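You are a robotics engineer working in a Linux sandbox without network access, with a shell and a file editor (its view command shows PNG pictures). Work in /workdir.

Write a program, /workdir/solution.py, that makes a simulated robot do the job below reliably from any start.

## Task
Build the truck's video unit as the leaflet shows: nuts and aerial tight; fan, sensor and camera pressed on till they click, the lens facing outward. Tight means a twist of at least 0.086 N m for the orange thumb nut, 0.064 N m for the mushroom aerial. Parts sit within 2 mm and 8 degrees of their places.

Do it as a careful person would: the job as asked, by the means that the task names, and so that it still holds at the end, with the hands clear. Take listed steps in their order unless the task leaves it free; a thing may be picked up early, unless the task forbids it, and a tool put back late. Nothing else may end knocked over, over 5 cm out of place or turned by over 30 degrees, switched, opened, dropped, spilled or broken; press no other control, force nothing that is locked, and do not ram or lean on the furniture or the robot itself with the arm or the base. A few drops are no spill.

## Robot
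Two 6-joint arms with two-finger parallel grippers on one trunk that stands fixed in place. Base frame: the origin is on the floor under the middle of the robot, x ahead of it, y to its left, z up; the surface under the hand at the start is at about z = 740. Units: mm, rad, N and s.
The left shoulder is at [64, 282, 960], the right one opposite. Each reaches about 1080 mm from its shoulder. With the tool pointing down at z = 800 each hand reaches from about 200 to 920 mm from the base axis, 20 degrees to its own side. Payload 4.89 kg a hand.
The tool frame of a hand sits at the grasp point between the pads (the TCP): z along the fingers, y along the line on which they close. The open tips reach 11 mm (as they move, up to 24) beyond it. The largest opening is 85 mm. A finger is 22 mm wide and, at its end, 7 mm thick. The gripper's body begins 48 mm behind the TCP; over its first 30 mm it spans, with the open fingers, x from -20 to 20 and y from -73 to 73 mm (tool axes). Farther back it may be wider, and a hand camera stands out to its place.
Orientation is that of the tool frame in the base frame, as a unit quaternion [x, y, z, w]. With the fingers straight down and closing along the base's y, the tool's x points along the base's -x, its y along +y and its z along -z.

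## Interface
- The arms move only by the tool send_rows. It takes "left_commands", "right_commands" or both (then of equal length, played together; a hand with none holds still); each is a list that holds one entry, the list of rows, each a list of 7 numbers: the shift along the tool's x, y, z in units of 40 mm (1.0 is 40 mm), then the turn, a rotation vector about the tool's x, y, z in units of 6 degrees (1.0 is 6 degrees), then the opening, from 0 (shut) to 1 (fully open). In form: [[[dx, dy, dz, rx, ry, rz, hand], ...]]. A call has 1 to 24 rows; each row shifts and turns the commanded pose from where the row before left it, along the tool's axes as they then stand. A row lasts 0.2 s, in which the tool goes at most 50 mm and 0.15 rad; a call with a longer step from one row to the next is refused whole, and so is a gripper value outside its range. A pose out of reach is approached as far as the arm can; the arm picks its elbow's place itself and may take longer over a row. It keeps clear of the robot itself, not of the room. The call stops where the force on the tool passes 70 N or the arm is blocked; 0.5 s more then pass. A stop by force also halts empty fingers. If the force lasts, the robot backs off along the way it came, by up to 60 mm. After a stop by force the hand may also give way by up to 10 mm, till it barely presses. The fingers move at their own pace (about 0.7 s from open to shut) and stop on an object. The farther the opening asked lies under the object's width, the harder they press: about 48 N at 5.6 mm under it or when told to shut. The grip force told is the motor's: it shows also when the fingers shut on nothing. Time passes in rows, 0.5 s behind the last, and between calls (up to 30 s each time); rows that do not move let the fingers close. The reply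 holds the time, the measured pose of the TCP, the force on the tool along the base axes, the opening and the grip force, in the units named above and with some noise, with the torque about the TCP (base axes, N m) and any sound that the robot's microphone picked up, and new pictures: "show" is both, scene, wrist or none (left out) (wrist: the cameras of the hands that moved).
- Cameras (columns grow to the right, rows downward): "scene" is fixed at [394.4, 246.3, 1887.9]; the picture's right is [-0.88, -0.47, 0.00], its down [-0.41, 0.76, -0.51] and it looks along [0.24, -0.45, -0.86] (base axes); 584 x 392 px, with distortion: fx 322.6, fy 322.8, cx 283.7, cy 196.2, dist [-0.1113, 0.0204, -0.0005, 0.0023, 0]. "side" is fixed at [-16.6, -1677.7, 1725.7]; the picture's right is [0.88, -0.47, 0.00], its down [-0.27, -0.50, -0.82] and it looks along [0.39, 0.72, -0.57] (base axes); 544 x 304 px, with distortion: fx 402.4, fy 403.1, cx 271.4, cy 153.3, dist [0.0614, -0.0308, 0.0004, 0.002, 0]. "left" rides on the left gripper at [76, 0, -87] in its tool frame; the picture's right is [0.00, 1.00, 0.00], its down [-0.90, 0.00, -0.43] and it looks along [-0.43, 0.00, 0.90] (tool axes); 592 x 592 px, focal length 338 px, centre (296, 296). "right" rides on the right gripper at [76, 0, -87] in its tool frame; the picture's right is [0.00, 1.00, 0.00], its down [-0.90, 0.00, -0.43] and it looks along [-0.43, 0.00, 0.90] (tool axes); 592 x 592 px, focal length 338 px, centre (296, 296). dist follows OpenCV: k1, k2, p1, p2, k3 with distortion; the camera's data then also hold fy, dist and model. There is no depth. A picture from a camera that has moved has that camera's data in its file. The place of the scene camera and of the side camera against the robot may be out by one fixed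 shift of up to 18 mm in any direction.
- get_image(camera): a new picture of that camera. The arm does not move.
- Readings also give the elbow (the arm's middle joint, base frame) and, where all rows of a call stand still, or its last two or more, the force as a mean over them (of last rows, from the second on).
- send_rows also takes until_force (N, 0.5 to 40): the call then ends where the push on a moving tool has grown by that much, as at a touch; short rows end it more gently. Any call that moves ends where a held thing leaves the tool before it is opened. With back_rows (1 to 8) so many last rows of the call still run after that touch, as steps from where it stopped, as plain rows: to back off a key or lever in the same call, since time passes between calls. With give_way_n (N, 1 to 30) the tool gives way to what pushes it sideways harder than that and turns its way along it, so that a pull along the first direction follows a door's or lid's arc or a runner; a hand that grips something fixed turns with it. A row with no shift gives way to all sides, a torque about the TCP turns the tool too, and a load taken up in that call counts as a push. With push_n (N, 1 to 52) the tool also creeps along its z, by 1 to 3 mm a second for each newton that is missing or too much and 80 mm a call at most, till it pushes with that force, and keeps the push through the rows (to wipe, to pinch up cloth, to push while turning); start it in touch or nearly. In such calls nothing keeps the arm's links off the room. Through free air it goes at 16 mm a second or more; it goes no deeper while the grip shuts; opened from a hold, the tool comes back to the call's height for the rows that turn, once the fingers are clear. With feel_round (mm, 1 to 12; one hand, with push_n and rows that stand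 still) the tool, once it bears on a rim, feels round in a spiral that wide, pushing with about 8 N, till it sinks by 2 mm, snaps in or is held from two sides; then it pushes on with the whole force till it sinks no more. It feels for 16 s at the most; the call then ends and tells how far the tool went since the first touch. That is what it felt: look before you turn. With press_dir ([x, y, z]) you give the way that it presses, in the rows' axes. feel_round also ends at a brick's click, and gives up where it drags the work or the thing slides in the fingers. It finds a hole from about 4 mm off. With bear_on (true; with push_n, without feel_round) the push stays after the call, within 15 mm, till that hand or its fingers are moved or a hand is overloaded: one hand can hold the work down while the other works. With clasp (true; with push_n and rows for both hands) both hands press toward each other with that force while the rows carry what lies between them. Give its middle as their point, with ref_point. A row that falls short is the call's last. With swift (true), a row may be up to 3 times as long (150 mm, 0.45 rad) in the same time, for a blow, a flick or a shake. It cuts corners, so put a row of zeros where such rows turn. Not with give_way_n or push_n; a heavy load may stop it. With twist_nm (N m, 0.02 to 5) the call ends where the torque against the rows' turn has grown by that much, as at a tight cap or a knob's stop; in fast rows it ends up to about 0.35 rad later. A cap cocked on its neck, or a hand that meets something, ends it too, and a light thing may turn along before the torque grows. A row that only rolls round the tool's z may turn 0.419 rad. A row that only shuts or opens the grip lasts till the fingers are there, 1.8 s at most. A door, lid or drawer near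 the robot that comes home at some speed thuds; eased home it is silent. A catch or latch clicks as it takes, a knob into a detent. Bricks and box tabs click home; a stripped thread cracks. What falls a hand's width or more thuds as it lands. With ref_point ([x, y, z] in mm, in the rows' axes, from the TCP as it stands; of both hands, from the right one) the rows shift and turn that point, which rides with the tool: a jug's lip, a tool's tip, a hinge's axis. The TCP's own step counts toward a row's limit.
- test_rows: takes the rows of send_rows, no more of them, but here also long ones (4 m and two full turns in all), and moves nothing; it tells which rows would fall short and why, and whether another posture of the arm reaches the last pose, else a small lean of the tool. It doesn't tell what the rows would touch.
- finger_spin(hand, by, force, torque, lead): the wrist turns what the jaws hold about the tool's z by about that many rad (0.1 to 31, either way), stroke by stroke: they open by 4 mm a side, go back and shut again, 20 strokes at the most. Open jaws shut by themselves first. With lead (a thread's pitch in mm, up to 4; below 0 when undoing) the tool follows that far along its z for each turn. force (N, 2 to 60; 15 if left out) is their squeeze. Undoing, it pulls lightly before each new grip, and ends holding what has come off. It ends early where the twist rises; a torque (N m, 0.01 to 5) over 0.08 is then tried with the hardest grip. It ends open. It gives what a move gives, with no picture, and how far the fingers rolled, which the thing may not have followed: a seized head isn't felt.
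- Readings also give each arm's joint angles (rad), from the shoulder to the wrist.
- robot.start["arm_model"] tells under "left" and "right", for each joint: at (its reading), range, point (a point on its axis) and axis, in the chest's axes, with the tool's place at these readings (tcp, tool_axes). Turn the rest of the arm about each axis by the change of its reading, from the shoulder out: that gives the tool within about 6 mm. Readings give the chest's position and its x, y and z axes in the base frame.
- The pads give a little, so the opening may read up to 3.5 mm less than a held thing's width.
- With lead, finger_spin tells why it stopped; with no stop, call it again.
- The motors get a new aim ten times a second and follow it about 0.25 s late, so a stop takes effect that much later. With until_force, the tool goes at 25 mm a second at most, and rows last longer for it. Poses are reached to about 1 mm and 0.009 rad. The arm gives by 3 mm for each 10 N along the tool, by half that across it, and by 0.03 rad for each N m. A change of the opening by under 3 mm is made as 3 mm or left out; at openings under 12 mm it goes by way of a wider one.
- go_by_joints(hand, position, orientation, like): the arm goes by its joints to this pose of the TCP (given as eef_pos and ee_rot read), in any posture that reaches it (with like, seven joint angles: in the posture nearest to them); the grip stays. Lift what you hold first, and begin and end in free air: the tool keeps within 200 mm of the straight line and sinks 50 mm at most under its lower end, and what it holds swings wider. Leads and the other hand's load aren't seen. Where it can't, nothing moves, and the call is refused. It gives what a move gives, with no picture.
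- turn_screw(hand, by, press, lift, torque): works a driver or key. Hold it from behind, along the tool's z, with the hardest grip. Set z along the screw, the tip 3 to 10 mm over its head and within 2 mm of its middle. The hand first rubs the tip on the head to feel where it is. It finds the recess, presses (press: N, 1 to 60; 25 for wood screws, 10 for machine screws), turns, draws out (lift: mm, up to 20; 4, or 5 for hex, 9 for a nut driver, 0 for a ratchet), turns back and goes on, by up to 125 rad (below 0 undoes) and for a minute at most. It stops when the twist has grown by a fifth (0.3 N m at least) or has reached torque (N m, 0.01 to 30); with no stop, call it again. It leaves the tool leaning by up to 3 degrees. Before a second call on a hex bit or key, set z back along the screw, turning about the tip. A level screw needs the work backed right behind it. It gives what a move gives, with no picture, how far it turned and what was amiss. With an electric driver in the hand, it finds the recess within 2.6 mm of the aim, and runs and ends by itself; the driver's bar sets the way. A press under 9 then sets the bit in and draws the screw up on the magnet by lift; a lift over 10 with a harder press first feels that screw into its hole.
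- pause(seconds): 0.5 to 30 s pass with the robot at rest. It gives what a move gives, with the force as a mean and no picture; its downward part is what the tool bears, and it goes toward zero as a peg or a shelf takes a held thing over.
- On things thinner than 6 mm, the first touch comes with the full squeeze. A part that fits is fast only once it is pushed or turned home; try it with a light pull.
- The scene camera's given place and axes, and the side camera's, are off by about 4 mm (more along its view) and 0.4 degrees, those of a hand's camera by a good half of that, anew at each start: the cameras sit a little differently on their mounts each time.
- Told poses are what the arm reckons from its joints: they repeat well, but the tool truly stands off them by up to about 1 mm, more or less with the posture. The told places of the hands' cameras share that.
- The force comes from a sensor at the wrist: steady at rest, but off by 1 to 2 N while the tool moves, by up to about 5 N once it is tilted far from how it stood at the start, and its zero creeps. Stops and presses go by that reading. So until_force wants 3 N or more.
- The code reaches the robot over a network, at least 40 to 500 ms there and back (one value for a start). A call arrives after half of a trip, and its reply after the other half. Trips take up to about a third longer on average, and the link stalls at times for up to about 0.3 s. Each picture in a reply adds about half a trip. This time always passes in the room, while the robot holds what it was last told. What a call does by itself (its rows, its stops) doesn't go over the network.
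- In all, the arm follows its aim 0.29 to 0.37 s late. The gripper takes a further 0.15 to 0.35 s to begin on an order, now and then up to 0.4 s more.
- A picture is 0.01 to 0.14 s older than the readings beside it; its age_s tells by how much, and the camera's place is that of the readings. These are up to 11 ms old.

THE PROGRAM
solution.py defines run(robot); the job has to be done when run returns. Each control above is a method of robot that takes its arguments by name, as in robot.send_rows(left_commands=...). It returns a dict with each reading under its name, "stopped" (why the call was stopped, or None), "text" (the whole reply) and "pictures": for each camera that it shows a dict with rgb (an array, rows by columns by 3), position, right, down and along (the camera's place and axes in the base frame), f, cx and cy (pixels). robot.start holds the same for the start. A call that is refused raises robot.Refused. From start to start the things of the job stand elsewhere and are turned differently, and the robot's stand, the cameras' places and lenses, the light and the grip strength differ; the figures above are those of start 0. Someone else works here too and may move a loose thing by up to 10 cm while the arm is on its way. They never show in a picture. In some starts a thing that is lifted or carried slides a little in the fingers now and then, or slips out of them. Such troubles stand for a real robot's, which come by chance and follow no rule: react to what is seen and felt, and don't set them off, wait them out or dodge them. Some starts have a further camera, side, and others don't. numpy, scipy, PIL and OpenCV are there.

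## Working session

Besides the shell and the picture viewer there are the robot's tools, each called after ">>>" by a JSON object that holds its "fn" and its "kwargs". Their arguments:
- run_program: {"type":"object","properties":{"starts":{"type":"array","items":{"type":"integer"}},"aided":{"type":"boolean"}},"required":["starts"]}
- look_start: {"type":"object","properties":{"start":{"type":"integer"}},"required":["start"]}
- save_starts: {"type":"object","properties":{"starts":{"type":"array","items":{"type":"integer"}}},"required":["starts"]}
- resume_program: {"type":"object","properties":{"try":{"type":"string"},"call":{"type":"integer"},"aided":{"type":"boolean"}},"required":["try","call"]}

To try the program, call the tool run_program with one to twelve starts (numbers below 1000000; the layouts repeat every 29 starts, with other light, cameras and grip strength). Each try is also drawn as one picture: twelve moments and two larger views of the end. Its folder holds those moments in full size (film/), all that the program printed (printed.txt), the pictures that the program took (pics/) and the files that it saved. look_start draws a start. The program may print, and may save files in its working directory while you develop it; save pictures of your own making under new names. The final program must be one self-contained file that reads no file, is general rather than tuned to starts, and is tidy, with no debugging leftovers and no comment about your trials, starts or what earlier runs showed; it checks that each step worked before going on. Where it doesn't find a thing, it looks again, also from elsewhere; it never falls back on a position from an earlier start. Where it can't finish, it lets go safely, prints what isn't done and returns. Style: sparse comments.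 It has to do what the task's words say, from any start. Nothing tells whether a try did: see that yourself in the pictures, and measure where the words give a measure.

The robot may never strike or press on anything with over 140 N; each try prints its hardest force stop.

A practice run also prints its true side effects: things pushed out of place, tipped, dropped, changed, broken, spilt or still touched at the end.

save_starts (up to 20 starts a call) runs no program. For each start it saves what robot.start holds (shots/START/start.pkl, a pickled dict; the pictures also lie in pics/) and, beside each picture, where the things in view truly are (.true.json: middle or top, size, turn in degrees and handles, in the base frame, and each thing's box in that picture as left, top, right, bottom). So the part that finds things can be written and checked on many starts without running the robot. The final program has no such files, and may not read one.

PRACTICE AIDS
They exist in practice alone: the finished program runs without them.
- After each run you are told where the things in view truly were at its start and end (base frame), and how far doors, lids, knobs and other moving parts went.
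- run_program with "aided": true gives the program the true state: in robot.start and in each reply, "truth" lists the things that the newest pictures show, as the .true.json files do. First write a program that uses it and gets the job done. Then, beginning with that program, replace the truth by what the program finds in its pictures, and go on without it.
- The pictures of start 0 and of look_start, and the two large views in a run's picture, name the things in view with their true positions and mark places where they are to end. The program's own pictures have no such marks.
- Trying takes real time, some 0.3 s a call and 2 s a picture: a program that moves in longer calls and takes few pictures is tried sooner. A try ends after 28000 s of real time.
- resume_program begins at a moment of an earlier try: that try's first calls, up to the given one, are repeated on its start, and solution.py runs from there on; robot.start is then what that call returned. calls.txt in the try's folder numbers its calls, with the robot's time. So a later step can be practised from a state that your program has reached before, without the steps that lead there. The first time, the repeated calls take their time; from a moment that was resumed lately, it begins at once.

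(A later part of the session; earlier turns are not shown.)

```bash
cd /workdir && cat p2_arm.py
```

```text
# ---------------------------------------------------------------- the arms

PITCH = .5


class Trouble(Exception):
    """A step went wrong in a way that a fresh look may mend."""


class Arm:
    def __init__(self, robot, side):
        self.robot, self.side, self.sign, self.eye = robot, side, 1 if side == 'left' else -1, Eye()
        model = robot.start['arm_model'][side]
        chest = Pose(np.transpose(robot.start['chest axes']), robot.start['chest position'])
        self.used = np.any(model['axis'], axis=1)
        self.zero, self.limits = np.array(model['at'])[self.used], np.array(model['range'])[self.used]
        self.pivots, self.axes = chest(model['point'])[self.used], (model['axis'] @ chest.R.T)[self.used]
        self.tool_at_zero = chest * Pose(nearest_rotation(np.transpose(model['tool_axes'])), model['tcp'])
        self.spin = np.sign(self.axes[5] @ self.tool_at_zero.R[:, 2])
        self.snaps = self.holds = self.midline = 0
        self.read(robot.start)
        self.aim, self.grip = self.pose, min(self.opening, 85)

    def read(self, reply):
        def value(name):
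            return np.array(reply[f'{self.side}_{name}'], float)

        self.pose = Pose(Rotation.from_quat(value('ee_rot')).as_matrix(), value('eef_pos'))
        self.opening, self.force, self.joints = float(value('opening')), value('contact_force'), value('joint angles')[self.used]
        self.snaps += any(line.startswith('heard') and 'snap' in line for line in reply['text'].splitlines())
        return reply

    def forward(self, joints):
        link, pivots, axes = Pose(np.eye(3), np.zeros(3)), [], []
        for pivot, axis, turn in zip(self.pivots, self.axes, joints - self.zero):
            pivots.append(link(pivot))
            axes.append(link.R @ axis)
            R = rot(unit(axis) * turn)
            link = link * Pose(R, pivot - R @ pivot)
        return link * self.tool_at_zero, np.array(pivots), np.array(axes)

    def wrist_clear(self, pivots):
        """Whether the wrist keeps off the table, the things at both ends of the board, and the wall beyond them."""
        aside = pivots[:, 1] - self.midline
        return (pivots[:, 2] > TABLE_Z + 103 + 35 * (abs(aside) > 220)).all() and aside.max() < 465

    def solve(self, pose):
        """Joint angles for the pose in the present posture, with some room to the limits and the surroundings, or None."""
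        joints = self.zero.copy()
        joints[5] += self.spin * np.radians(heading(self.tool_at_zero.R.T @ pose.R[:, 0]))
        stretched = 0
        for _ in range(25):
            tool, pivots, axes = self.forward(joints)
            error = np.r_[pose.t - tool.t, 300 * rotvec(pose.R @ tool.R.T)]
            if np.linalg.norm(error) < .5:
                joints[5] = (joints[5] + np.pi) % (2 * np.pi) - np.pi
                room = np.minimum(joints - self.limits[:, 0], self.limits[:, 1] - joints)
                return joints if room.min() > .12 and room[5] > .25 and self.wrist_clear(pivots[3:]) else None
            J = np.vstack([np.cross(axes, tool.t - pivots).T, 300 * axes.T])
            step = np.linalg.solve(J.T @ J + 20 * np.eye(6), J.T @ error)
            joints += step * min(1, .5 / abs(step).max())
            stretched += joints[2] < .1
            joints[2] = max(joints[2], .1)
            if stretched > 2:
                return None

    def within_reach(self, pose):
        """The pose, drawn toward the shoulder or the middle of the table as far as needed."""
        ways = unit((self.pivots[0] - pose.t) * [1, 1, 0]), -EY * self.sign
        return next((p for p in (pose.shifted(way * d) for d in range(0, 200, 8) for way in ways) if self.solve(p) is not None), pose)

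    def rows(self, target, pace):
        start = self.aim
        tilt = rotvec(swing(start.R[:, 2], target.R[:, 2]))
        roll = np.radians(heading(start.R.T @ rot(-tilt) @ target.R[:, 0]))
        if abs(roll) > .1 and (goal := self.solve(target)) is not None:
            roll += 2 * np.pi * np.round((self.spin * (goal[5] - self.joints[5]) - roll) / (2 * np.pi))
        way = target.t - start.t
        count = int(np.ceil(max(np.linalg.norm(way) / pace, (np.linalg.norm(tilt) + abs(roll)) / .145, 1)))
        turns = [rot(tilt * s) @ start.R @ rot(EZ * roll * s) for s in np.linspace(0, 1, count + 1)]
        return [np.r_[a.T @ way / count / 40, rotvec(a.T @ b) / np.radians(6), self.grip / 85].tolist() for a, b in zip(turns, turns[1:])]

    def send(self, rows, **options):
        """Plays the rows and tells why they were stopped, if they were."""
        stopped = self.read(self.robot.send_rows(**{f'{self.side}_commands': [rows]}, **options))['stopped']
        if stopped:
            self.aim = self.pose
        if self.holds and (self.opening < self.holds - 4.5 or 'left the tool' in str(stopped)):
            self.holds, self.aim = 0, self.pose
            raise Trouble('the part slipped out of the fingers')
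        return stopped

    def move(self, target, opening=None, pace=45, until=None):
        """Goes straight to the target; with until (N) it may end at a touch, and tells whether it did."""
        self.grip = self.grip if opening is None else min(opening, 85)
        for _ in range(2):
            rows = self.rows(target, pace)
            for i in range(0, len(rows), 24):
                if stopped := self.send(rows[i:i + 24], **({'until_force': until} if until else {})):
                    if until:
                        return True
                    raise Trouble(f'the {self.side} arm was stopped: {stopped}')
            self.aim = target
            short = np.linalg.norm(self.pose.t - target.t) + 100 * np.linalg.norm(rotvec(self.pose.R @ target.R.T))
            if until or short < 5:
                return False
            if np.linalg.norm(self.force) > 12:
                break
            self.aim = self.pose
        raise Trouble(f'the {self.side} arm fell short')

    def lower(self, depth, until, pace=3):
        return self.move(self.aim.shifted(-EZ * depth), pace=pace, until=until)

    def rise(self, height):
        self.move(self.aim.shifted(EZ * height), pace=20)

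    def settle(self, target, point=np.zeros(3), within=.5):
        """Goes to the target and trims until that point of the tool is in its place."""
        self.move(target)
        for _ in range(5):
            miss = target(point) - self.pose(point)
            if np.hypot(*miss[:2]) < within and abs(miss[2]) < 1.2:
                break
            self.send(self.rows(self.aim.shifted(.6 * miss), 45))
            self.aim = self.aim.shifted(.6 * miss)

    def push(self, force, rows=6, roll=0, **options):
        """Presses straight down, rolling by that much (rad) in each row."""
        row = [0, 0, 0, 0, 0, roll / np.radians(6), self.grip / 85]
        stopped = self.send([row] * rows, push_n=force, press_dir=(self.pose.R.T @ -EZ).tolist(), **options)
        if not stopped:
            self.aim = self.pose.shifted(-EZ * .46 * np.clip(self.force[2], 0, force))  # the aim stays where the arm's give left it
        return stopped

    def jaws(self, opening):
        self.grip, self.holds = min(opening, 85), 0
        self.send([[0.] * 6 + [self.grip / 85]])

    def twirl(self, by, torque):
        reply = self.read(self.robot.finger_spin(hand=self.side, by=by, force=30, torque=torque, lead=PITCH))
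        self.aim, self.grip = self.pose, self.opening
        return reply

    def upward_force(self):
        self.read(self.robot.pause(seconds=.5))
        return self.force[2]

    def look(self):
        self.read(self.robot.pause(seconds=.5))
        return View(self.robot.get_image(camera=self.side)['pictures'][self.side], self.eye, self.pose, self.opening)


# ---------------------------------------------------------------- room for the hand

def hand_points(shut, opened):
    """Points on the hand's outside while it closes from one opening to the other: FINGERS on the fingers, then the rest."""
    w, far, t, elbow = shut / 2 + .5, opened / 2, tip_z(shut), 62 + .13 * opened
    finger = np.vstack([box(np.linspace(-11, 11, 7), np.linspace(w, far + 7, 4), [t]),
                        box((-11, 11), (w, far + 7), t - np.arange(4, 33, 4)), box((-8, 0, 8), [far + 12.5], t - np.arange(6, 33, 5))])
    link = [box((-17, 0, 17), [y], [z]) for y, z in np.linspace((far + 30, t - 40), (elbow, -57), 4)]
    rest = np.vstack([box((-15, 0, 15), far + np.array([2, 15]), [t - 40]), box((-19, 19), np.linspace(7, elbow - 8, 4), (-48, -62)),
                      box((-56, -42, 56, 70, 84), (7, 20), [-80]), box((-56, 94), (7, 20), (-92, -104, -116))] + link)
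    mirror = [1, -1, 1]
    return np.vstack([finger, finger * mirror, rest, rest * mirror, ring(38, -80, n=12), ring(50, -170, n=8), ring(90, -250, n=8)])


FINGERS = 2 * (28 + 32 + 18)


def widened(heights, radius):
    return cv2.dilate(heights, cv2.getStructuringElement(cv2.MORPH_ELLIPSE, (2 * radius + 1,) * 2))


def read_grid(grid, origin, points):
    """The values at these points of a grid that spans a square metre."""
    cell = np.clip(np.round((points[..., :2] - origin) * len(grid) / 1000), 0, len(grid) - 1).astype(int)
    return grid[cell[..., 1], cell[..., 0]]


def past_leaflet(points, mount):
    """How far the points reach into the space where the leaflet may lean, behind the board."""
    up = points[..., 2] - TABLE_Z
    return np.maximum((points[..., 0] - mount.t[0] - 160 - .45 * up) * (up > 35), 0).max(-1)


class Clutter:
    """How high unknown things may stand round the work, carved down by the pictures, on a 4 mm grid."""

    def __init__(self, centre):
        self.origin, self.heights = centre[:2] - 500, np.full((250, 250), 100, np.float32)

    def carve(self, view, board, known):
        wood, green, covered = view.mask('wood'), view.rgb[..., 1], view.cover(known, 4)
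        lit = green > .6 * np.median(green[wood] if wood.any() else green)
        other = np.uint8(~(wood | view.mask('white') & lit) & (covered == 0))
        unseen = cv2.morphologyEx(other, cv2.MORPH_OPEN, np.ones((5, 5), np.uint8)) | view.hidden
        taken = np.zeros(self.heights.shape, np.uint8)
        for h in [board] + known:
            cv2.fillConvexPoly(taken, cv2.convexHull(np.int32((h[:, :2] - self.origin) * 2)), 1, shift=3)
        for up in range(0, 100, 8):
            rows, columns = np.nonzero(self.heights > up)
            pixels = view.project(np.c_[self.origin + 4 * np.c_[columns, rows], np.full(len(rows), TABLE_Z + 3 + up)])
            empty = view.sees(pixels, unseen) & (view.sees(pixels, covered) | (taken[rows, columns] > 0))
            self.heights[rows[empty], columns[empty]] = up

    def lift(self, points):
        """How far the points must rise to clear it."""
        return max((TABLE_Z + read_grid(widened(self.heights, 2), self.origin, points) - points[:, 2]).max(), 0)


class Room:
    """Heights of the known things on a millimetre grid, with the clutter round them."""

    def __init__(self, mount, hulls, clutter, berth):
        self.mount, self.origin, self.table = mount, clutter.origin, mount.t[2] - PLATE[2] - BOARD[2]
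        heights = np.full((1000, 1000), self.table, np.float32)
        for h in sorted(hulls, key=lambda h: h[:, 2].max()):
            cv2.fillConvexPoly(heights, cv2.convexHull(np.int32((h[:, :2] - self.origin) * 8)), float(h[:, 2].max()), shift=3)
        self.heights = {reach: widened(heights, reach) for reach in (1, 2, 4, 9)}
        self.berth = berth  # for the hand behind its fingers
        self.clutter = [widened(cv2.medianBlur(clutter.heights, 3), reach) for reach in (1, 4)]

    def over(self, points, reach):
        """How high the points are over the known things within that reach of them."""
        return points[..., 2] - read_grid(self.heights[reach], self.origin, points)

    def gap(self, hand, reach=1):
        return min(self.over(hand[:FINGERS], reach).min(), self.over(hand[FINGERS:], self.berth).min() - 2)

    def risk(self, points):
        """How far the points stray into what no picture has shown empty, or toward the leaflet."""
        up = points[..., 2] - self.table
        inside, beside = (up < read_grid(grid, self.origin, points) for grid in self.clutter)
        doubt = (inside + .4 * beside * (up > 25)) * np.interp(up, (40, 50), (1, .4))
        return 3 * np.sqrt(doubt.sum(-1)) + past_leaflet(points, self.mount) / 4


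# ---------------------------------------------------------------- grasps

# width between the pads, the closing axes, the points that the pads should cover, how low on the part the tips may go
# (None for a grip that only serves to move the part), and how unwelcome the grip is
Grip = namedtuple('Grip', 'width axes contact floor cost', defaults=[0])
Grasp = namedtuple('Grasp', 'pose grip axis cost risk')
AROUND = ring(1, 0, n=36)
SPARE = 7  # how much wider than a part the jaws open
OVER_CLUTTER = 90  # from how high the hand comes in along its fingers where unknown things stand near


def side_grip(width, low, high, floor):
    return Grip(width, AROUND, box([0], [0], np.linspace(low, high, 6)), floor, 0 if floor else 6)


def end_grip(length):
    return Grip(length, [EZ, -EZ], ring(3.5, length / 2, n=6), None, 6)


def block_grips(width, high):
    return [Grip(width, [EY, -EY], box((-6, 6), [0], (6, high)), 4), Grip(width, [EX, -EX], box([0], (-6, 6), (6, high)), 4)]


GRIPS = {
    'grommet': [side_grip(11.5, 3, 9, 1.3), end_grip(10)],
    'standoff': [side_grip(10, 5, 13, 2.5), end_grip(14)],
    'nut': [side_grip(16, 5, 19, 12.5), end_grip(20)],
    'aerial': [side_grip(22, 52, 63, 49), side_grip(8, 22, 32, None)],
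    'fan': [side_grip(32, 4, 10, 1.5), side_grip(32, 1, 7, None)],
    'sensor': [side_grip(24, 3.5, 8, 1.3)],
    'camera': [Grip(24, [EY, -EY], box((-6, 6), [0], (12, 24)), 6), Grip(29.5, [EX, -EX], box([-4.75], (-4, 4), (14, 22)), None, 6)],
    'green board': block_grips(18, 11),
    'purple board': block_grips(24, 11),
}


def crosswise_grips(part):
    """Grips across a part just as it lies, for where the fitting ones have no room."""
    if part.kind in BOARDS:
        return [Grip(52, [a, -a], np.outer(along + np.array([-3, 0, 3]), b) + EZ, None, 12)
                for a, b in ((EX, EY), (EY, EX)) for along in (-16, 0, 16)]
    if part.kind not in SPACERS + ('nut', 'camera'):
        return []
    middle, grips = EZ * HEIGHT[part.kind] / 2, []
    for axis in AROUND @ part.pose.R:
        along = (np.vstack(part.hulls()) - part.middle) @ part.pose.R @ axis
        grips.append(Grip(np.ptp(along), [axis], middle + axis * (along.max() + along.min()) / 2 + ring(3, 0, n=6) @ part.pose.R, None, 14))
    return grips


def tool_axes(closing, pointing):
    pointing = unit(pointing - closing * (closing @ pointing))
    return np.c_[np.cross(closing, pointing), closing, pointing]


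def way_up(tool):
    """The way back along the fingers, per millimetre of height."""
    return tool.R[:, 2] / tool.R[2, 2]


def hand_frames(part, grip):
    """Yields the closing axes and the hand's rotations for that grip, and whether the hand is to stand square on the part."""
    square = angle(part.axis, EZ) < 50 and grip.floor
    overturned = part.kind in BOARDS and part.axis[2] < -.5
    for axis in grip.axes:
        closing = part.pose.R @ axis
        if abs(closing[2]) <= .62:
            if square:
                yield axis, tool_axes(closing, -part.axis), square
            for lean in (0, 8, -8, 16, -16, 28, -28, 38, -38) + (50, -50) * int(overturned):
                yield axis, about(closing, lean) @ tool_axes(closing, -EZ), square


def awkwardness(part, R, aside):
    """What speaks against taking the part with the hand turned so and set aside by so much."""
    askew = angle(R[:, 2], -part.axis)
    cost = .12 * angle(R[:, 2], -EZ) + .015 * angle(R[:, 0], -EX) + .5 * abs(aside)
    if part.kind in BOARDS or part.kind == 'camera':
        cost += 6 * (R[:, 0] @ part.pose.R[:, 1] > .7)  # the wrist would be at its stop over the mount
    if angle(part.axis, EZ) < 50:
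        cost += 7 * (askew > 1 or aside != 0)
    elif part.kind not in ROUND:
        lens_down = part.kind == 'camera' and askew > 100 and R[:, 2] @ part.pose.R[:, 0] < -.1
        cost += .5 * max(askew - 55, 0) + 20 * lens_down
    elif part.kind not in SPACERS:
        cost += 6 * (R[:, 0] @ part.axis < 0)
    return cost


def plan_grasp(arm, part, room, shun):
    """The best way for this arm to take the part, or None; shun holds the grasps that have failed."""
    best, bound = None, np.inf
    asides = np.array([0, 5, -5, 8, -8, 11, -11]) * (1, .87, .6)[shun.count(None) % 3]
    for grip in GRIPS[part.kind] + crosswise_grips(part):
        contact = part.pose(grip.contact)
        points, tip = hand_points(grip.width, grip.width + SPARE), tip_z(grip.width)
        for aside, (axis, R, square) in product(asides, hand_frames(part, grip)):
            cost = grip.cost + awkwardness(part, R, aside)
            if cost >= bound:
                continue
            depth = (contact @ R[:, 2]).max() - contact.mean(0) @ R[:, 2] + min(.45 * grip.width + 2, 7)
            pose = Pose(R, contact.mean(0) + R @ [aside, 0, depth - tip])
            if square or grip.floor and part.kind in BOARDS:
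                too_low = max(grip.floor - part.pose.inv()(pose(points[:28]))[:, 2].min(), 0)
                pose = pose.shifted(R[:, 2] * too_low / min(R[:, 2] @ part.axis, -.3))
            for _ in range(2):
                pose = pose.shifted(way_up(pose) * max(1.1 - room.gap(pose(points)), 0))
            local, hand = pose.inv()(contact), pose(points)
            cover = np.clip(np.minimum(tip - local[:, 2], 11.5 - abs(local[:, 0])) / 2.5, 0, 1).mean()
            cover = min(cover * (2.2 if part.kind == 'nut' and angle(part.axis, EZ) < 50 else 1), 1)
            if cover < .3 or min(room.gap(hand + way_up(pose) * up) for up in (0, 10, 22, 45)) < .5:
                continue
            risk = room.risk(hand)
            cost += 25 * (1 - cover) - .6 * min(room.gap(hand, 4), 0) + (1 + len(shun)) * (1.6 * risk - .5 * min(room.gap(hand, 2), 0))
            for failed in filter(None, shun):
                alike = np.linalg.norm(pose.t - failed.pose.t) < 3 and angle(R[:, 2], failed.pose.R[:, 2]) < 5
                cost += (R[:, 1] @ failed.pose.R[:, 1]) ** 4 * (4 + 10 * alike)
            ups = (0, OVER_CLUTTER if risk > .5 else 25)
            if cost < bound and all(arm.solve(pose.shifted(way_up(pose) * up)) is not None for up in ups):
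                best, bound = Grasp(pose, grip, axis, cost, risk), cost
    return best
```

```bash
cd /workdir && sed -n 1,300p p1_vision.py
```

```text
"""Builds the truck's video unit: finds the parts with the hand cameras, stacks them on the mount, tightens and presses them."""
from collections import namedtuple
from itertools import product

import cv2
import numpy as np
from scipy.spatial.transform import Rotation

cv2.setNumThreads(1)

EX, EY, EZ = np.eye(3)
DOWN = np.diag([-1., 1., -1.])
TABLE_Z = 740.
BOARD = np.array([500., 224., 6.])
PLATE = np.array([156., 64., 5.])
LENS = np.array([76., 0., -87.])


# ---------------------------------------------------------------- geometry

def rot(v):
    return cv2.Rodrigues(np.asarray(v, float))[0]


def rotvec(R):
    return Rotation.from_matrix(R).as_rotvec()


def nearest_rotation(matrix):
    u, _, v = np.linalg.svd(matrix)
    return u @ v


def about(axis, degrees):
    return rot(axis * np.radians(degrees))


def unit(v):
    return v / max(np.linalg.norm(v), 1e-9)


def angle(a, b):
    return np.degrees(np.arccos(np.clip(unit(a) @ unit(b), -1, 1)))


def swing(a, b):
    """The least rotation that takes direction a to direction b."""
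    return about(unit(np.cross(a, b)), angle(a, b))


def apart(a, b):
    """The distance as seen from above."""
    return np.hypot(*(a - b)[:2])


def heading(v):
    return np.degrees(np.arctan2(v[1], v[0]))


class Pose:
    def __init__(self, R, t):
        self.R, self.t = np.array(R, float), np.array(t, float)

    def __call__(self, points):
        return np.asarray(points, float) @ self.R.T + self.t

    def __mul__(self, other):
        return Pose(self.R @ other.R, self(other.t))

    def inv(self):
        return Pose(self.R.T, -self.R.T @ self.t)

    def shifted(self, v):
        return Pose(self.R, self.t + v)

    def turned(self, R, pivot):
        return Pose(R @ self.R, pivot + R @ (self.t - pivot))


def ring(r, z, x=0., y=0., n=28):
    a = np.arange(n) * 2 * np.pi / n
    return np.c_[x + r * np.cos(a), y + r * np.sin(a), np.full(n, z)]


def lathe(*profile, x=0., y=0.):
    return np.vstack([ring(r * 1.004, z, x, y) for r, z in profile])


def box(xs, ys, zs):
    return np.array([(x, y, z) for x in xs for y in ys for z in zs], float)


def slab(lx, ly, r, *zs):
    corner = ring(r, 0, n=12)
    flat = np.vstack([corner + [sx * (lx / 2 - r), sy * (ly / 2 - r), 0] for sx in (-1, 1) for sy in (-1, 1)])
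    flat = flat[cv2.convexHull(flat[:, :2].astype(np.float32), returnPoints=False)[:, 0]]
    return np.vstack([flat + z * EZ for z in zs])


def tip_z(opening):
    """How far the finger tips reach beyond the TCP."""
    return np.sqrt(57.5 ** 2 - (opening / 2 - 5.5) ** 2) - 33.2


def hand_hulls(opening):
    w, t = opening / 2, tip_z(opening)
    elbow = 62 + .13 * opening
    finger = [box((-11, 11), (w, w + 7), (t - 38, t)),
              box((-8, 8), (w + 5, w + 12.5), (t - 40, t - 6)),
              np.vstack([box((-15, 15), (w, w + 13), [t - 36]), box((-19, 19), (.3 * w, 24), [-80])]),
              np.vstack([box((-14, 14), (w + 5, w + 29), [t - 42]), box((-19, 19), (24, elbow), (-57 - .25 * opening, -80))])]
    return finger + [h * [1, -1, 1] for h in finger] + [box((-19, 19), (-40, 40), (-46, -80))]


# ---------------------------------------------------------------- the parts, each from convex pieces, origin under its middle

Piece = namedtuple('Piece', 'points colour facing', defaults=[None])
STUDS = [(-20, -20), (20, 20), (-20, 20), (20, -20)]


def bores(r, *zs):
    return [Piece(ring(r, z), 'hole', EZ if z else -EZ) for z in zs]


def circuit(colour, block, top):
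    eyes = [Piece(ring(4.5, 2, x, y), 'gold', EZ) for x, y in STUDS] + [Piece(ring(2.3, 0, x, y), 'crease', -EZ) for x, y in STUDS]
    return [Piece(slab(52, 52, 3, 0, 2), colour), Piece(box((-block, block), (-block, block), (2, top)), None)] + eyes


def camera_pieces():
    def forward(points):
        return points[:, [2, 1, 0]] * [-1, 1, 1] + 18 * EZ

    body = box((-10, 10), (-12, 12), (0, 28))
    faces = [Piece(body[(body - 14 * EZ) @ n > 0], 'crease', n) for n in (EZ, -EZ, EY, -EY)]
    holes = [Piece(ring(2.3, 0, 0, y), 'hole', -EZ) for y in (-6, 6)]
    return [Piece(body, 'white'), Piece(forward(lathe((6.75, 10), (6.75, 19.5))), 'jet'), Piece(forward(ring(4.8, 19.5)), 'crease', -EX)] + faces + holes


SHAPES = {
    'grommet': [Piece(lathe((5.75, 0), (5.75, 10)), 'red')] + bores(2.15, 0, 10),
    'standoff': [Piece(lathe((5, 0), (5, 14)), 'brass')] + bores(2.2, 0, 14),
    'nut': [Piece(lathe((8, 3), (8, 20)), 'orange'), Piece(lathe((5.25, 0), (5.25, 3)), 'orange')] + bores(2.2, 0, 20),
    'aerial': [Piece(lathe((7, 48), (11, 51.5), (11, 63.5), (7.5, 67)), 'red'), Piece(lathe((4, 10), (4, 48)), 'black'),
               Piece(lathe((7, 0), (7, 10)), 'brass')],
    'green board': circuit('green', 9, 13),
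    'purple board': circuit('purple', 12, 12),
    'fan': [Piece(lathe((16, 0), (16, 11)), 'dark'), Piece(ring(14.35, 11), 'hole', EZ), Piece(ring(6.1, 11), 'crease', EZ),
            Piece(ring(2.5, 0), 'crease', -EZ)],
    'sensor': [Piece(lathe((12, 8), (12, 10), (11.3, 11.4), (9.2, 12.6), (6, 13.5), (2.5, 14)), 'brass'),
               Piece(lathe((12, 0), (12, 8)), 'grey')] + bores(2.8, 0),
    'camera': camera_pieces(),
    'plate': [Piece(slab(*PLATE[:2], 4, 0), 'blue', EZ)],
}
WHITE_CHIPS = {
    'green board': [(-17.5, -4), (-18.4, 0), (0, -16.2), (0, 18), (4, 18), (12, 18.2), (18, -12), (16.7, -8), (16.4, 12)],
    'purple board': [(-19, -4), (-18.4, 0), (-17.6, 4), (-19.3, 8), (-18.2, 12), (-12, -18.7), (0, -18), (12, -18.5),
                     (-4, 19), (0, 18.2), (4, 17.8), (8, 17.6), (16.7, 4)],
}
HEIGHT = {kind: max(p.points[:, 2].max() for p in pieces) for kind, pieces in SHAPES.items()}


class Part:
    def __init__(self, kind, pose, score=0.):
        self.kind, self.pose, self.score, self.flat = kind, pose, score, False

    @property
    def middle(self):
        return self.pose(EZ * HEIGHT[self.kind] / 2)

    @property
    def axis(self):
        return self.pose.R[:, 2]

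    def hulls(self):
        return [self.pose(p.points) for p in SHAPES[self.kind] if p.facing is None]

    def lowest(self):
        return min(h[:, 2].min() for h in self.hulls())

    def highest(self):
        return max(h[:, 2].max() for h in self.hulls())

    def overlaps(self, other):
        if self.kind == other.kind:
            return np.linalg.norm(self.middle - other.middle) < .8 * np.ptp(SHAPES[self.kind][0].points[:, 0])
        return any(np.linalg.norm(self.middle - h.mean(0)) < 6 for h in other.hulls())

    def within(self, frame):
        return Part(self.kind, frame * self.pose, self.score)


# ---------------------------------------------------------------- pictures

COLOURS = ['red', 'orange', 'brass', 'green', 'purple', 'blue', 'black', 'grey', 'dark', 'jet', 'white', 'wood', 'warm']
WARMTH = (.16, .29)  # the wooden board's colour ratios against grey
GLARE = 240  # brass that mirrors a lamp is at least this bright, whatever its hue


def tones(rgb, wood):
    """Two log colour ratios and the log brightness, each against the wooden board."""
    r, g, b = np.moveaxis(np.log(np.maximum(rgb, 0) + np.float32(4)), -1, 0)
    return r - g - wood[0], g - b - wood[1], g - wood[2]


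def likeness(colour, a, b, light):
    least = np.minimum
    margin = {
        'red': lambda: least(a - .4, .6 * (a - .25) - b),
        'orange': lambda: least(least(a - .16 - .13 * b, .5 * (b - .45 * (a - .05))), a - .2),
        'brass': lambda: least(least(.6 * (b - .2 + np.clip(light - .3, 0, .3)), .2 + .14 * b - a), a + .2),
        'gold': lambda: least(a + .22, b + .25),
        'green': lambda: least(-.3 - a, b + .22),
        'purple': lambda: least(-.52 - b, a + .22),
        'blue': lambda: least(least(-.25 - a, -.22 - b), .3 * (light + 1.3)),
        'black': lambda: least(.3 * (-.75 - light), .2 - np.maximum(abs(a + .1), .7 * abs(b + .25))),
        'grey': lambda: least(.3 * (-.15 - light), .15 - np.maximum(abs(a + .13), .7 * abs(b + .3))),
        'dark': lambda: .3 * (-.65 - light),
        'jet': lambda: .3 * (-1.25 - light - np.maximum(a, 0)),
        'white': lambda: least(.3 * (light + .9), .14 - np.maximum(abs(a + .13), abs(b + .25))),
        'wood': lambda: least(.11 - abs(a - .02), .16 - abs(b - .02)),
        'warm': lambda: least(b + .19, .25 - a),
    }[colour]()
    return np.clip(.5 + 8 * margin, 0, 1)


class Eye:
    """What is known of one hand camera: its offset on its mount and the board's colour in it."""

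    def __init__(self):
        self.offset = np.zeros(6)
        self.wood = np.float32([.18, .36, 4.85])


class View:
    def __init__(self, picture, eye, tool, opening):
        self.rgb = cv2.GaussianBlur(np.asarray(picture['rgb']), (0, 0), .6)
        self.eye, self.tool, self.opening, self.f = eye, tool, opening, picture['f']
        self.centre = np.array([picture['cx'], picture['cy']]) - .5
        self.told = Pose(nearest_rotation(np.c_[picture['right'], picture['down'], picture['along']]), picture['position'])
        self.bits = None
        self.aim()

    def aim(self):
        self.pose = self.told * Pose(rot(self.eye.offset[3:]), self.eye.offset[:3])
        hidden = self.cover([self.tool(h) for h in hand_hulls(self.opening)], 2)
        hidden[:3] = hidden[-3:] = hidden[:, :3] = hidden[:, -3:] = 1
        self.hidden = hidden

    def project(self, points):
        d = (points - self.pose.t) @ self.pose.R
        return self.centre + self.f * d[..., :2] / np.maximum(d[..., 2:], 5)

    def depth(self, point):
        return (point - self.pose.t) @ self.pose.R[:, 2]

    def at_height(self, pixels, z):
        p = (np.asarray(pixels, float) - self.centre) / self.f
        ray = np.concatenate([p, np.ones_like(p[..., :1])], -1) @ self.pose.R.T
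        return self.pose.t + ray * ((z - self.pose.t[2]) / np.minimum(ray[..., 2:], -1e-3))

    def cover(self, hulls, grow=0):
        mask = np.zeros(self.rgb.shape[:2], np.uint8)
        for h in hulls:
            cv2.fillConvexPoly(mask, cv2.convexHull(np.int32(np.round(self.project(h) * 8))), 1, shift=3)
        return cv2.dilate(mask, np.ones((2 * grow + 1,) * 2, np.uint8))

    def sees(self, pixels, hidden=None):
        p = np.clip(np.round(pixels).astype(int), 0, np.array(self.hidden.shape[::-1]) - 1)
        return (self.hidden if hidden is None else hidden)[p[..., 1], p[..., 0]] == 0

    def share(self, colour, points, glare=256):
        """The share of the points in sight that fall on that colour, or on a glare of that brightness."""
        pixels = self.project(points)
        where = tuple(np.round(pixels[self.sees(pixels)]).astype(int).T[::-1])
        return (self.mask(colour, where) | (self.rgb[where].max(-1) >= glare)).sum() / max(len(where[0]), 1)

    def sample(self, pixels):
        p = np.float32(pixels)
        return np.float32(cv2.remap(self.rgb, p[..., 0], p[..., 1], cv2.INTER_CUBIC, borderMode=cv2.BORDER_REPLICATE))

    def mask(self, colour, where=np.s_[:]):
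        if self.bits is None:
            all_tones = tones(np.float32(self.rgb), self.eye.wood)
            self.bits = sum(np.uint16(likeness(c, *all_tones) > .5) << i for i, c in enumerate(COLOURS))
        return self.bits[where] & (1 << COLOURS.index(colour)) > 0

    def rate(self, points, normals):
        """Pixels moved along the normals for each millimetre that the points move."""
        d = (points - self.pose.t) @ self.pose.R
        return (np.c_[normals, -(normals * d[:, :2]).sum(1) / d[:, 2]] * (self.f / d[:, 2:])) @ self.pose.R.T


# ---------------------------------------------------------------- fitting shapes to edges

def in_front(piece, other, eye):
    between = piece.points.mean(0) - other.points.mean(0)
    k = np.argmax(abs(between))
    return np.sign(between[k]) * eye[k] > (np.sign(between[k]) * piece.points[:, k]).min()
```

```bash
cd /workdir && cat lg.sh && cat rp.py && cat dev.py && cat m10.py
```

```text
#!/bin/bash
# lg.sh RUN START FROM TO
sed -n "${3:-1},${4:-99999}p" runs/${1}_start${2}/log.txt | grep -v "> height\|find_parts\|> inspect\|> check_\|> plan_grasp\|> let_go\|> take\|> close_on\|> seat_for\|> free_place\|picture\|> locate\|< thread_on\|> fetch" | sed -E 's/(left|right) joints allow[^]]*\]//; s/the force on the tool changed by as much.*got/TOUCH/; s/\(left hand\)//; s/; the commanded pose is now the measured one/ SYNC/; s/^ +//; s/  +/ /g' | cut -c1-${W:-230}
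import pickle,zlib,glob,cv2,numpy as np,os,re
import core
from core import *
np.set_printoptions(precision=2,suppress=True,linewidth=200)
def D(run,s): return '/workdir/runs/%s_start%d/'%(run,s)
def pics(run,s):
    P=pickle.load(open(D(run,s)+'pics.pkl','rb'))
    F=sorted((f for f in glob.glob(D(run,s)+'pics/*.png') if '/000_' not in f),key=lambda f:int(f.split('/')[-1].split('_')[0]))
    for m,f in zip(P,F): m['file']=f
    return P
def mkview(run,s,m,eye=None):
    f=m['file']
    pic=dict(m['pic'],rgb=cv2.imread(f)[...,::-1].copy())
    if eye is None: eye=Eye(); eye.offset,eye.wood=m['eye']
    v=View(pic,eye,Pose(*m['tool']),m['w']); v.meta=m
    return v
def restore(run,s,call):
    seen={}
    def dec(x):
        if isinstance(x,dict) and '__t' in x: return getattr(core,x['__t'])(*dec(x['v']))
        if isinstance(x,dict) and '__c' in x:
            if x['id'] not in seen:
                seen[x['id']]=o=object.__new__(getattr(core,x['__c'])); o.__dict__=dec(x['d'])
            return seen[x['id']]
        if isinstance(x,dict): return {k:dec(v) for k,v in x.items()}
        if isinstance(x,list): return [dec(v) for v in x]
        return x
    cks=sorted(int(f.split('ck_')[1][:-2]) for f in glob.glob(D(run,s)+'ck_*.z'))
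    c=max([c for c in cks if c<=call] or cks[:1])
    job=object.__new__(Job); job.__dict__=dec(pickle.loads(zlib.decompress(open(D(run,s)+'ck_%d.z'%c,'rb').read())))
    for a in job.arms.values(): a.__dict__.setdefault('midline',job.mount.t[1])
    return job
def grid(ims,cols):
    ims=list(ims)
    while len(ims)%cols: ims.append(ims[0]*0)
    return np.vstack([np.hstack(ims[i:i+cols]) for i in range(0,len(ims),cols)])
def cropat(im,u,h,n):
    A=np.array([[n/(2*h),0,n/2-.5-u[0]*n/(2*h)],[0,n/(2*h),n/2-.5-u[1]*n/(2*h)]])
    return cv2.warpAffine(im,A,(n,n),flags=cv2.INTER_CUBIC)
def draw(view,part,h=None,n=200,centre=None,gain=1):
    c=part.middle if centre is None else centre
    u=view.project(c); h=(h or 12+HEIGHT[part.kind]*.45+(22 if 'board' in part.kind else 8 if part.kind in('fan','sensor') else 0))*338/view.depth(c)
    im=cropat(np.uint8(np.clip(view.rgb*float(gain),0,255)),u,h,n).copy(); k=n/(2*h)
    for p,X,nn in outline(SHAPES[part.kind],part.pose,view):
        for q in (view.project(X)-u)*k+n/2-.5: cv2.circle(im,tuple(np.int32(q*8)),6,(0,255,255),-1,cv2.LINE_AA,3)
    return im
def label(im,t,y=12): cv2.putText(im,t,(3,y),0,.42,(0,0,0),3); cv2.putText(im,t,(3,y),0,.42,(255,255,255),1); return im
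def save(im,f='v/a.png'): cv2.imwrite('/workdir/'+f,im[...,::-1])
NAME={'red grommet':'grommet','brass standoff':'standoff','orange thumb nut':'nut','mushroom aerial':'aerial','green power board':'green board','purple transmitter board':'purple board','round fan':'fan','yellow position sensor':'sensor','white camera':'camera'}


# ======== DEV ONLY ========
import pickle, time, traceback, sys, os
np.set_printoptions(precision=2, suppress=True, linewidth=200)
LOG = None
def log(*a):
    print(*a, file=LOG, flush=True)
def fmt(x):
    if isinstance(x, Pose): return 'P(%.1f %.1f %.1f|z%s h%.0f)' % (*x.t, np.round(x.R[:, 2], 2), heading(x.R[:, 0]))
    if isinstance(x, Part): return '<%s %.1f %.1f %.1f ax%s s%.2f low%.1f>' % (x.kind, *x.middle, np.round(x.axis, 2), x.score, x.lowest())
    if isinstance(x, Grasp): return 'G(%s w%g cost%.1f risk%.1f)' % (fmt(x.pose), x.grip.width, x.cost, x.risk)
    if isinstance(x, Step): return 'Step%s' % (tuple(x),)
    if isinstance(x, (list, tuple)): return '[' + ', '.join(fmt(y) for y in x[:20]) + ']'
    if isinstance(x, (float, np.floating)): return '%.2f' % x
    if isinstance(x, (View, Room, Arm)): return type(x).__name__
    if isinstance(x, np.ndarray): return str(x).replace('\n', '')
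    return str(x)
class Proxy:
    def __init__(s, r): s.r = r; s.start = r.start; s.Refused = r.Refused; s.n = BASE; s.truth = []; s.t = 0
    def __getattr__(s, name):
        def call(**k):
            o = getattr(s.r, name)(**k); s.n += 1; s.t = o.get('t', s.t)
            if s.t > CAP: raise KeyboardInterrupt('time cap')
            if 'truth' in o and name == 'get_image': s.truth = o['truth']
            side = k.get('hand') or k.get('camera') or ('left' if 'left_commands' in k else 'right' if 'right_commands' in k else JOB.arm.side if JOB.arm else 'right')
            if name == 'get_image':
                log('      #%d picture %s' % (s.n, side))
                PICS.append(dict(n=s.n, side=side, pic={a: b for a, b in o['pictures'][side].items() if a != 'rgb'}, truth=o.get('truth'), tool=(JOB.arm.pose.R, JOB.arm.pose.t), w=JOB.arm.opening,
                                 eye=(JOB.arm.eye.offset, JOB.arm.eye.wood), held=JOB.held and (JOB.held.kind, JOB.held.pose.R, JOB.held.pose.t), mount=JOB.mount and (JOB.mount.R, JOB.mount.t.copy()), ctx=list(STACK), placed=[(p.kind, p.pose.R, p.pose.t.copy()) for p in JOB.placed]))
            elif name != 'pause':
                kk = {a: (len(b[0]) if 'commands' in a else b) for a, b in k.items() if a != 'press_dir'}
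                extra = [l for l in o['text'].split('\n') if not l.startswith(('left_', 'right_', 't:', 'chest')) and l.strip() and 'joints allow' not in l]
                log('      #%d t%.1f %s %s -> %s F%s w%.1f %s' % (s.n, s.t, '' if name == 'send_rows' else name, ' '.join('%s=%s' % (a.replace('_commands', ''), b) for a, b in kk.items()), o[side + '_eef_pos'], o[side + '_contact_force'], o[side + '_opening'], ('T%s ' % o[side + '_ft_torque'] if name != 'send_rows' or 'push_n' in k else '') + ' | '.join(extra).replace('the force on the tool changed by as much as was asked; the commanded pose now lies on the row\'s line, as far along as the tool got','TOUCH').replace(' (left hand)','')[:600]))
            return o
        return call
STACK = []; PICS = []; BASE = 0; JOB = None
def trace(owner, name, after=None):
    f = getattr(owner, name) if isinstance(owner, type) else owner[name]
    def g(*a, **k):
        if name == 'install': checkpoint(a[0].done)
        log(' ' * len(STACK) + '>', name, fmt([x for x in a if not isinstance(x, (RealJob, Arm, Room, View))]) if name != 'note' else '')
        STACK.append(name)
        try: r = f(*a, **k)
        except Trouble as e:
            if not hasattr(e, 'told'): log('!!! TROUBLE', e); e.told = 1
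            raise
        finally: STACK.pop()
        x = after(a[0], r) if after else '' if r is None else fmt(r)
        if x: log(' ' * len(STACK) + '<', name, x)
        return r
    setattr(owner, name, g) if isinstance(owner, type) else owner.__setitem__(name, g)
def near_truth(job, p):
    T = [t for t in job.robot.truth if p.kind.split()[0] in t['name']]
    if not T: return ''
    t = min(T, key=lambda t: np.linalg.norm(p.middle - t['centre']))
    return ' truth %s tilt %s yaw %s' % (t['centre'], t['tilt'], t['yaw'])
CLASSES = ('Pose', 'Part', 'Arm', 'Eye', 'Clutter')
def checkpoint(index):
    import zlib
    def enc(x):
        if type(x).__name__ in CLASSES: return {'__c': type(x).__name__, 'id': id(x), 'd': enc({k: v for k, v in x.__dict__.items() if k != 'robot'})}
        if isinstance(x, (Grasp, Grip, Step)): return {'__t': type(x).__name__, 'v': enc(list(x))}
        if isinstance(x, dict): return {k: enc(v) for k, v in x.items()}
        if isinstance(x, (list, tuple)): return [enc(v) for v in x]
        return x
    open('ck_%d.z' % JOB.robot.n, 'wb').write(zlib.compress(pickle.dumps(enc(dict(JOB.__dict__, robot=None, index=index))), 1))
    pickle.dump(PICS, open('pics.pkl', 'wb'))
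    log('CHECKPOINT call', JOB.robot.n, 'step', index, 't%.0f' % JOB.robot.t, 'cpu %.0f' % time.process_time())
def restore(path, robot):
    import zlib
    seen = {}
    def dec(x):
        if isinstance(x, dict) and '__t' in x: return globals()[x['__t']](*dec(x['v']))
        if isinstance(x, dict) and '__c' in x:
            if x['id'] not in seen:
                seen[x['id']] = o = object.__new__(globals()[x['__c']]); o.__dict__ = dec(x['d'])
            return seen[x['id']]
        if isinstance(x, dict): return {k: dec(v) for k, v in x.items()}
        if isinstance(x, list): return [dec(v) for v in x]
        return x
    job = object.__new__(Job); job.__dict__ = dec(pickle.loads(zlib.decompress(open(path, 'rb').read())))
    job.robot = robot
    for a in job.arms.values(): a.robot = robot
    return job
for n in 'install fetch take slant set_down put_aside free_place seat_for thread_on height inspect search recover get_bearings press tighten confirm find_mount_again fallen_on_mount withdraw shift'.split():
    if hasattr(Job, n): trace(Job, n)
trace(Job, 'locate', lambda j, r: fmt(r) + near_truth(j, r))
trace(Job, 'note')
trace(Job, 'sits')
trace(Job, 'check_hold', lambda j, r: fmt(j.held))
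trace(Job, 'close_on', lambda j, r: fmt(j.held))
trace(Job, 'check_mount', lambda j, r: fmt(j.mount) + ' yaw %.2f %s' % (heading(j.mount.R[:, 0]), r))
trace(globals(), 'plan_grasp')
real_run, RealJob = run, Job
def run(robot):
    global LOG, JOB, BASE, Job
    LOG = open('log.txt', 'w')
    if RESUME: BASE = int(RESUME.split('ck_')[1][:-2])
    p = Proxy(robot)
    try:
        if RESUME:
            JOB = restore(RESUME, p)
            del JOB.steps[STOP:]
            JOB.build()
            JOB.withdraw()
        else:
            JOB = RealJob(p); Job = lambda r: JOB
            del JOB.steps[STOP:]
            real_run(p)
            if 'extra' in globals(): extra(JOB)
    except BaseException:
        log(traceback.format_exc()); print(traceback.format_exc()[-300:])
    pickle.dump(PICS, open('pics.pkl', 'wb'))
    print('placed', len(JOB.placed), 't %.0f' % p.t, 'cpu %.0f' % time.process_time())
from rp import *
import sys
run=sys.argv[1]
for d in sorted(glob.glob(f'runs/{run}_start*')):
    s=int(d.split('start')[1]); L=[l.strip() for l in open(d+'/log.txt')]; M=None; P={m['n']:m for m in pickle.load(open(d+'/pics.pkl','rb'))}
    line=''; on=False
    for i,t in enumerate(L):
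        g=re.match(r'#(\d+) picture',t)
        if g and P[int(g[1])]['mount']: m=P[int(g[1])]; M=Pose(*m['mount']); n=int(g[1])
        g=re.match(r'< locate <standoff (\S+) (\S+) (\S+) ax\[(.*?)\] s(\S+) .*?truth \[(.*?)\] tilt (\d+)',t)
        if g:
            p=M.inv()(np.array(g.group(1,2,3),float)); on=abs(p[:2]).max()<32
            tr=M.inv()(np.array(g[6].split(','),float))
            line='%d #%d seen%s ax%s s%s true%s t%s'%(s,n,p.round().astype(int),(M.R.T@np.array(g[4].split(),float)).round(1),g[5],tr.round().astype(int),g[7])
        g=re.match(r'< plan_grasp G\(P\((.*?)\|z\[(.*?)\] h(-?\d+)\) w(\S+) cost(\S+)',t)
        if g and on:
            G=np.array(g[1].split(),float); line+=' | G%s z%s h%d w%.0f c%s'%(M.inv()(G).round().astype(int),(M.R.T@np.array(g[2].split(),float)).round(1),(int(g[3])+90+180)%360-180,float(g[4]),g[5])
        g=re.match(r'#\d+ t\S+ .*?-> \[(.*?)\] F\[(.*?)\]',t)
        if g: last=np.array(g[1].split(','),float); F=g[2]
        if on and (t.startswith('!!!') or t.startswith('< close_on')):
            print(re.sub(' +',' ',line),'=>','OK' if 'close_on' in t else t[16:30]+(' up%.0f'%(last[2]-G[2]) if ' G' in line else '')); on=False
```

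```bash
cd /workdir && for s in 166 169; do echo == $s; grep -n -E "DROP|GAVE|rouble|met|no way|fell" runs/036_start$s/log.txt | cut -c1-170 | tail -22; done
```

```text
== 166
482:  > check_mount [[<grommet 20.0 -20.0 5.0 ax[0. 0. 1.] s0.00 low0.0>]]
484:  > sits [grommet, P(743.8 33.3 751.1|z[0. 0. 1.] h20)]
557:  > sits [grommet, P(743.7 73.7 751.1|z[0. 0. 1.] h140)]
559:  > sits [grommet, P(783.8 33.7 751.1|z[0. 0. 1.] h-20)]
561:  > sits [grommet, P(783.7 73.7 751.1|z[0. 0. 1.] h-40)]
563:  > sits [grommet, P(743.8 33.7 751.1|z[0. 0. 1.] h20)]
719:DROP standoff [-5.  8.  0.]
809:!!! TROUBLE the hand met something near the standoff
843:!!! TROUBLE the fingers met something over the standoff
874:!!! TROUBLE the fingers met something over the standoff
938:DROP standoff [-21.  17.  46.]
1004:!!! TROUBLE there is no way to take the standoff
1107:!!! TROUBLE there is no way to take the standoff
1136:!!! TROUBLE there is no way to take the standoff
1166:!!! TROUBLE the fingers met something over the standoff
1208:!!! TROUBLE there is no way to take the standoff
1259:!!! TROUBLE the fingers met something over the standoff
1305:!!! TROUBLE the fingers met something over the standoff
1349:!!! TROUBLE there is no way to take the standoff
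1391:!!! TROUBLE there is no way to take the standoff
1438:!!! TROUBLE the fingers met something over the standoff
1439:GAVE UP standoff
== 169
440:   < close_on <grommet 6.6 -0.0 22.2 ax[ 0.76 -0.   -0.65] s0.00 low14.6>
441: > thread_on [Step('grommet', 20, -20, 0, 0, 30.299999999999997, 33.3)]
442:  > seat_for [Step('grommet', 20, -20, 0, 0, 30.299999999999997, 33.3)]
449:  < check_hold <grommet 7.7 0.7 22.3 ax[ 0.76 -0.   -0.65] s0.65 low14.6>
470: > confirm [Step('grommet', 20, -20, 0, 0, 30.299999999999997, 33.3), P(20.0 -20.0 0.0|z[0. 0. 1.] h-80)]
474:  > check_mount [[<grommet 20.0 -20.0 5.0 ax[0. 0. 1.] s0.00 low0.0>]]
476:  > sits [grommet, P(746.3 34.2 751.3|z[0. 0. 1.] h-170)]
512:  > sits [grommet, P(746.3 74.3 751.3|z[0. 0. 1.] h10)]
514:  > sits [grommet, P(786.3 34.3 751.3|z[0. 0. 1.] h20)]
516:  > sits [grommet, P(786.3 74.3 751.3|z[0. 0. 1.] h-30)]
518:  > sits [grommet, P(746.3 34.3 751.3|z[0. 0. 1.] h-170)]
579:DROP standoff [-20. -17.  61.]
684:DROP standoff [-29.  29.   0.]
835:!!! TROUBLE the fingers met something over the standoff
865:!!! TROUBLE the fingers met something over the standoff
910:!!! TROUBLE the fingers met something over the standoff
940:!!! TROUBLE the fingers met something over the standoff
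985:!!! TROUBLE the fingers met something over the standoff
1015:!!! TROUBLE the fingers met something over the standoff
1075:!!! TROUBLE the fingers met something over the standoff
1158:!!! TROUBLE the fingers met something over the standoff
1159:GAVE UP standoff
```

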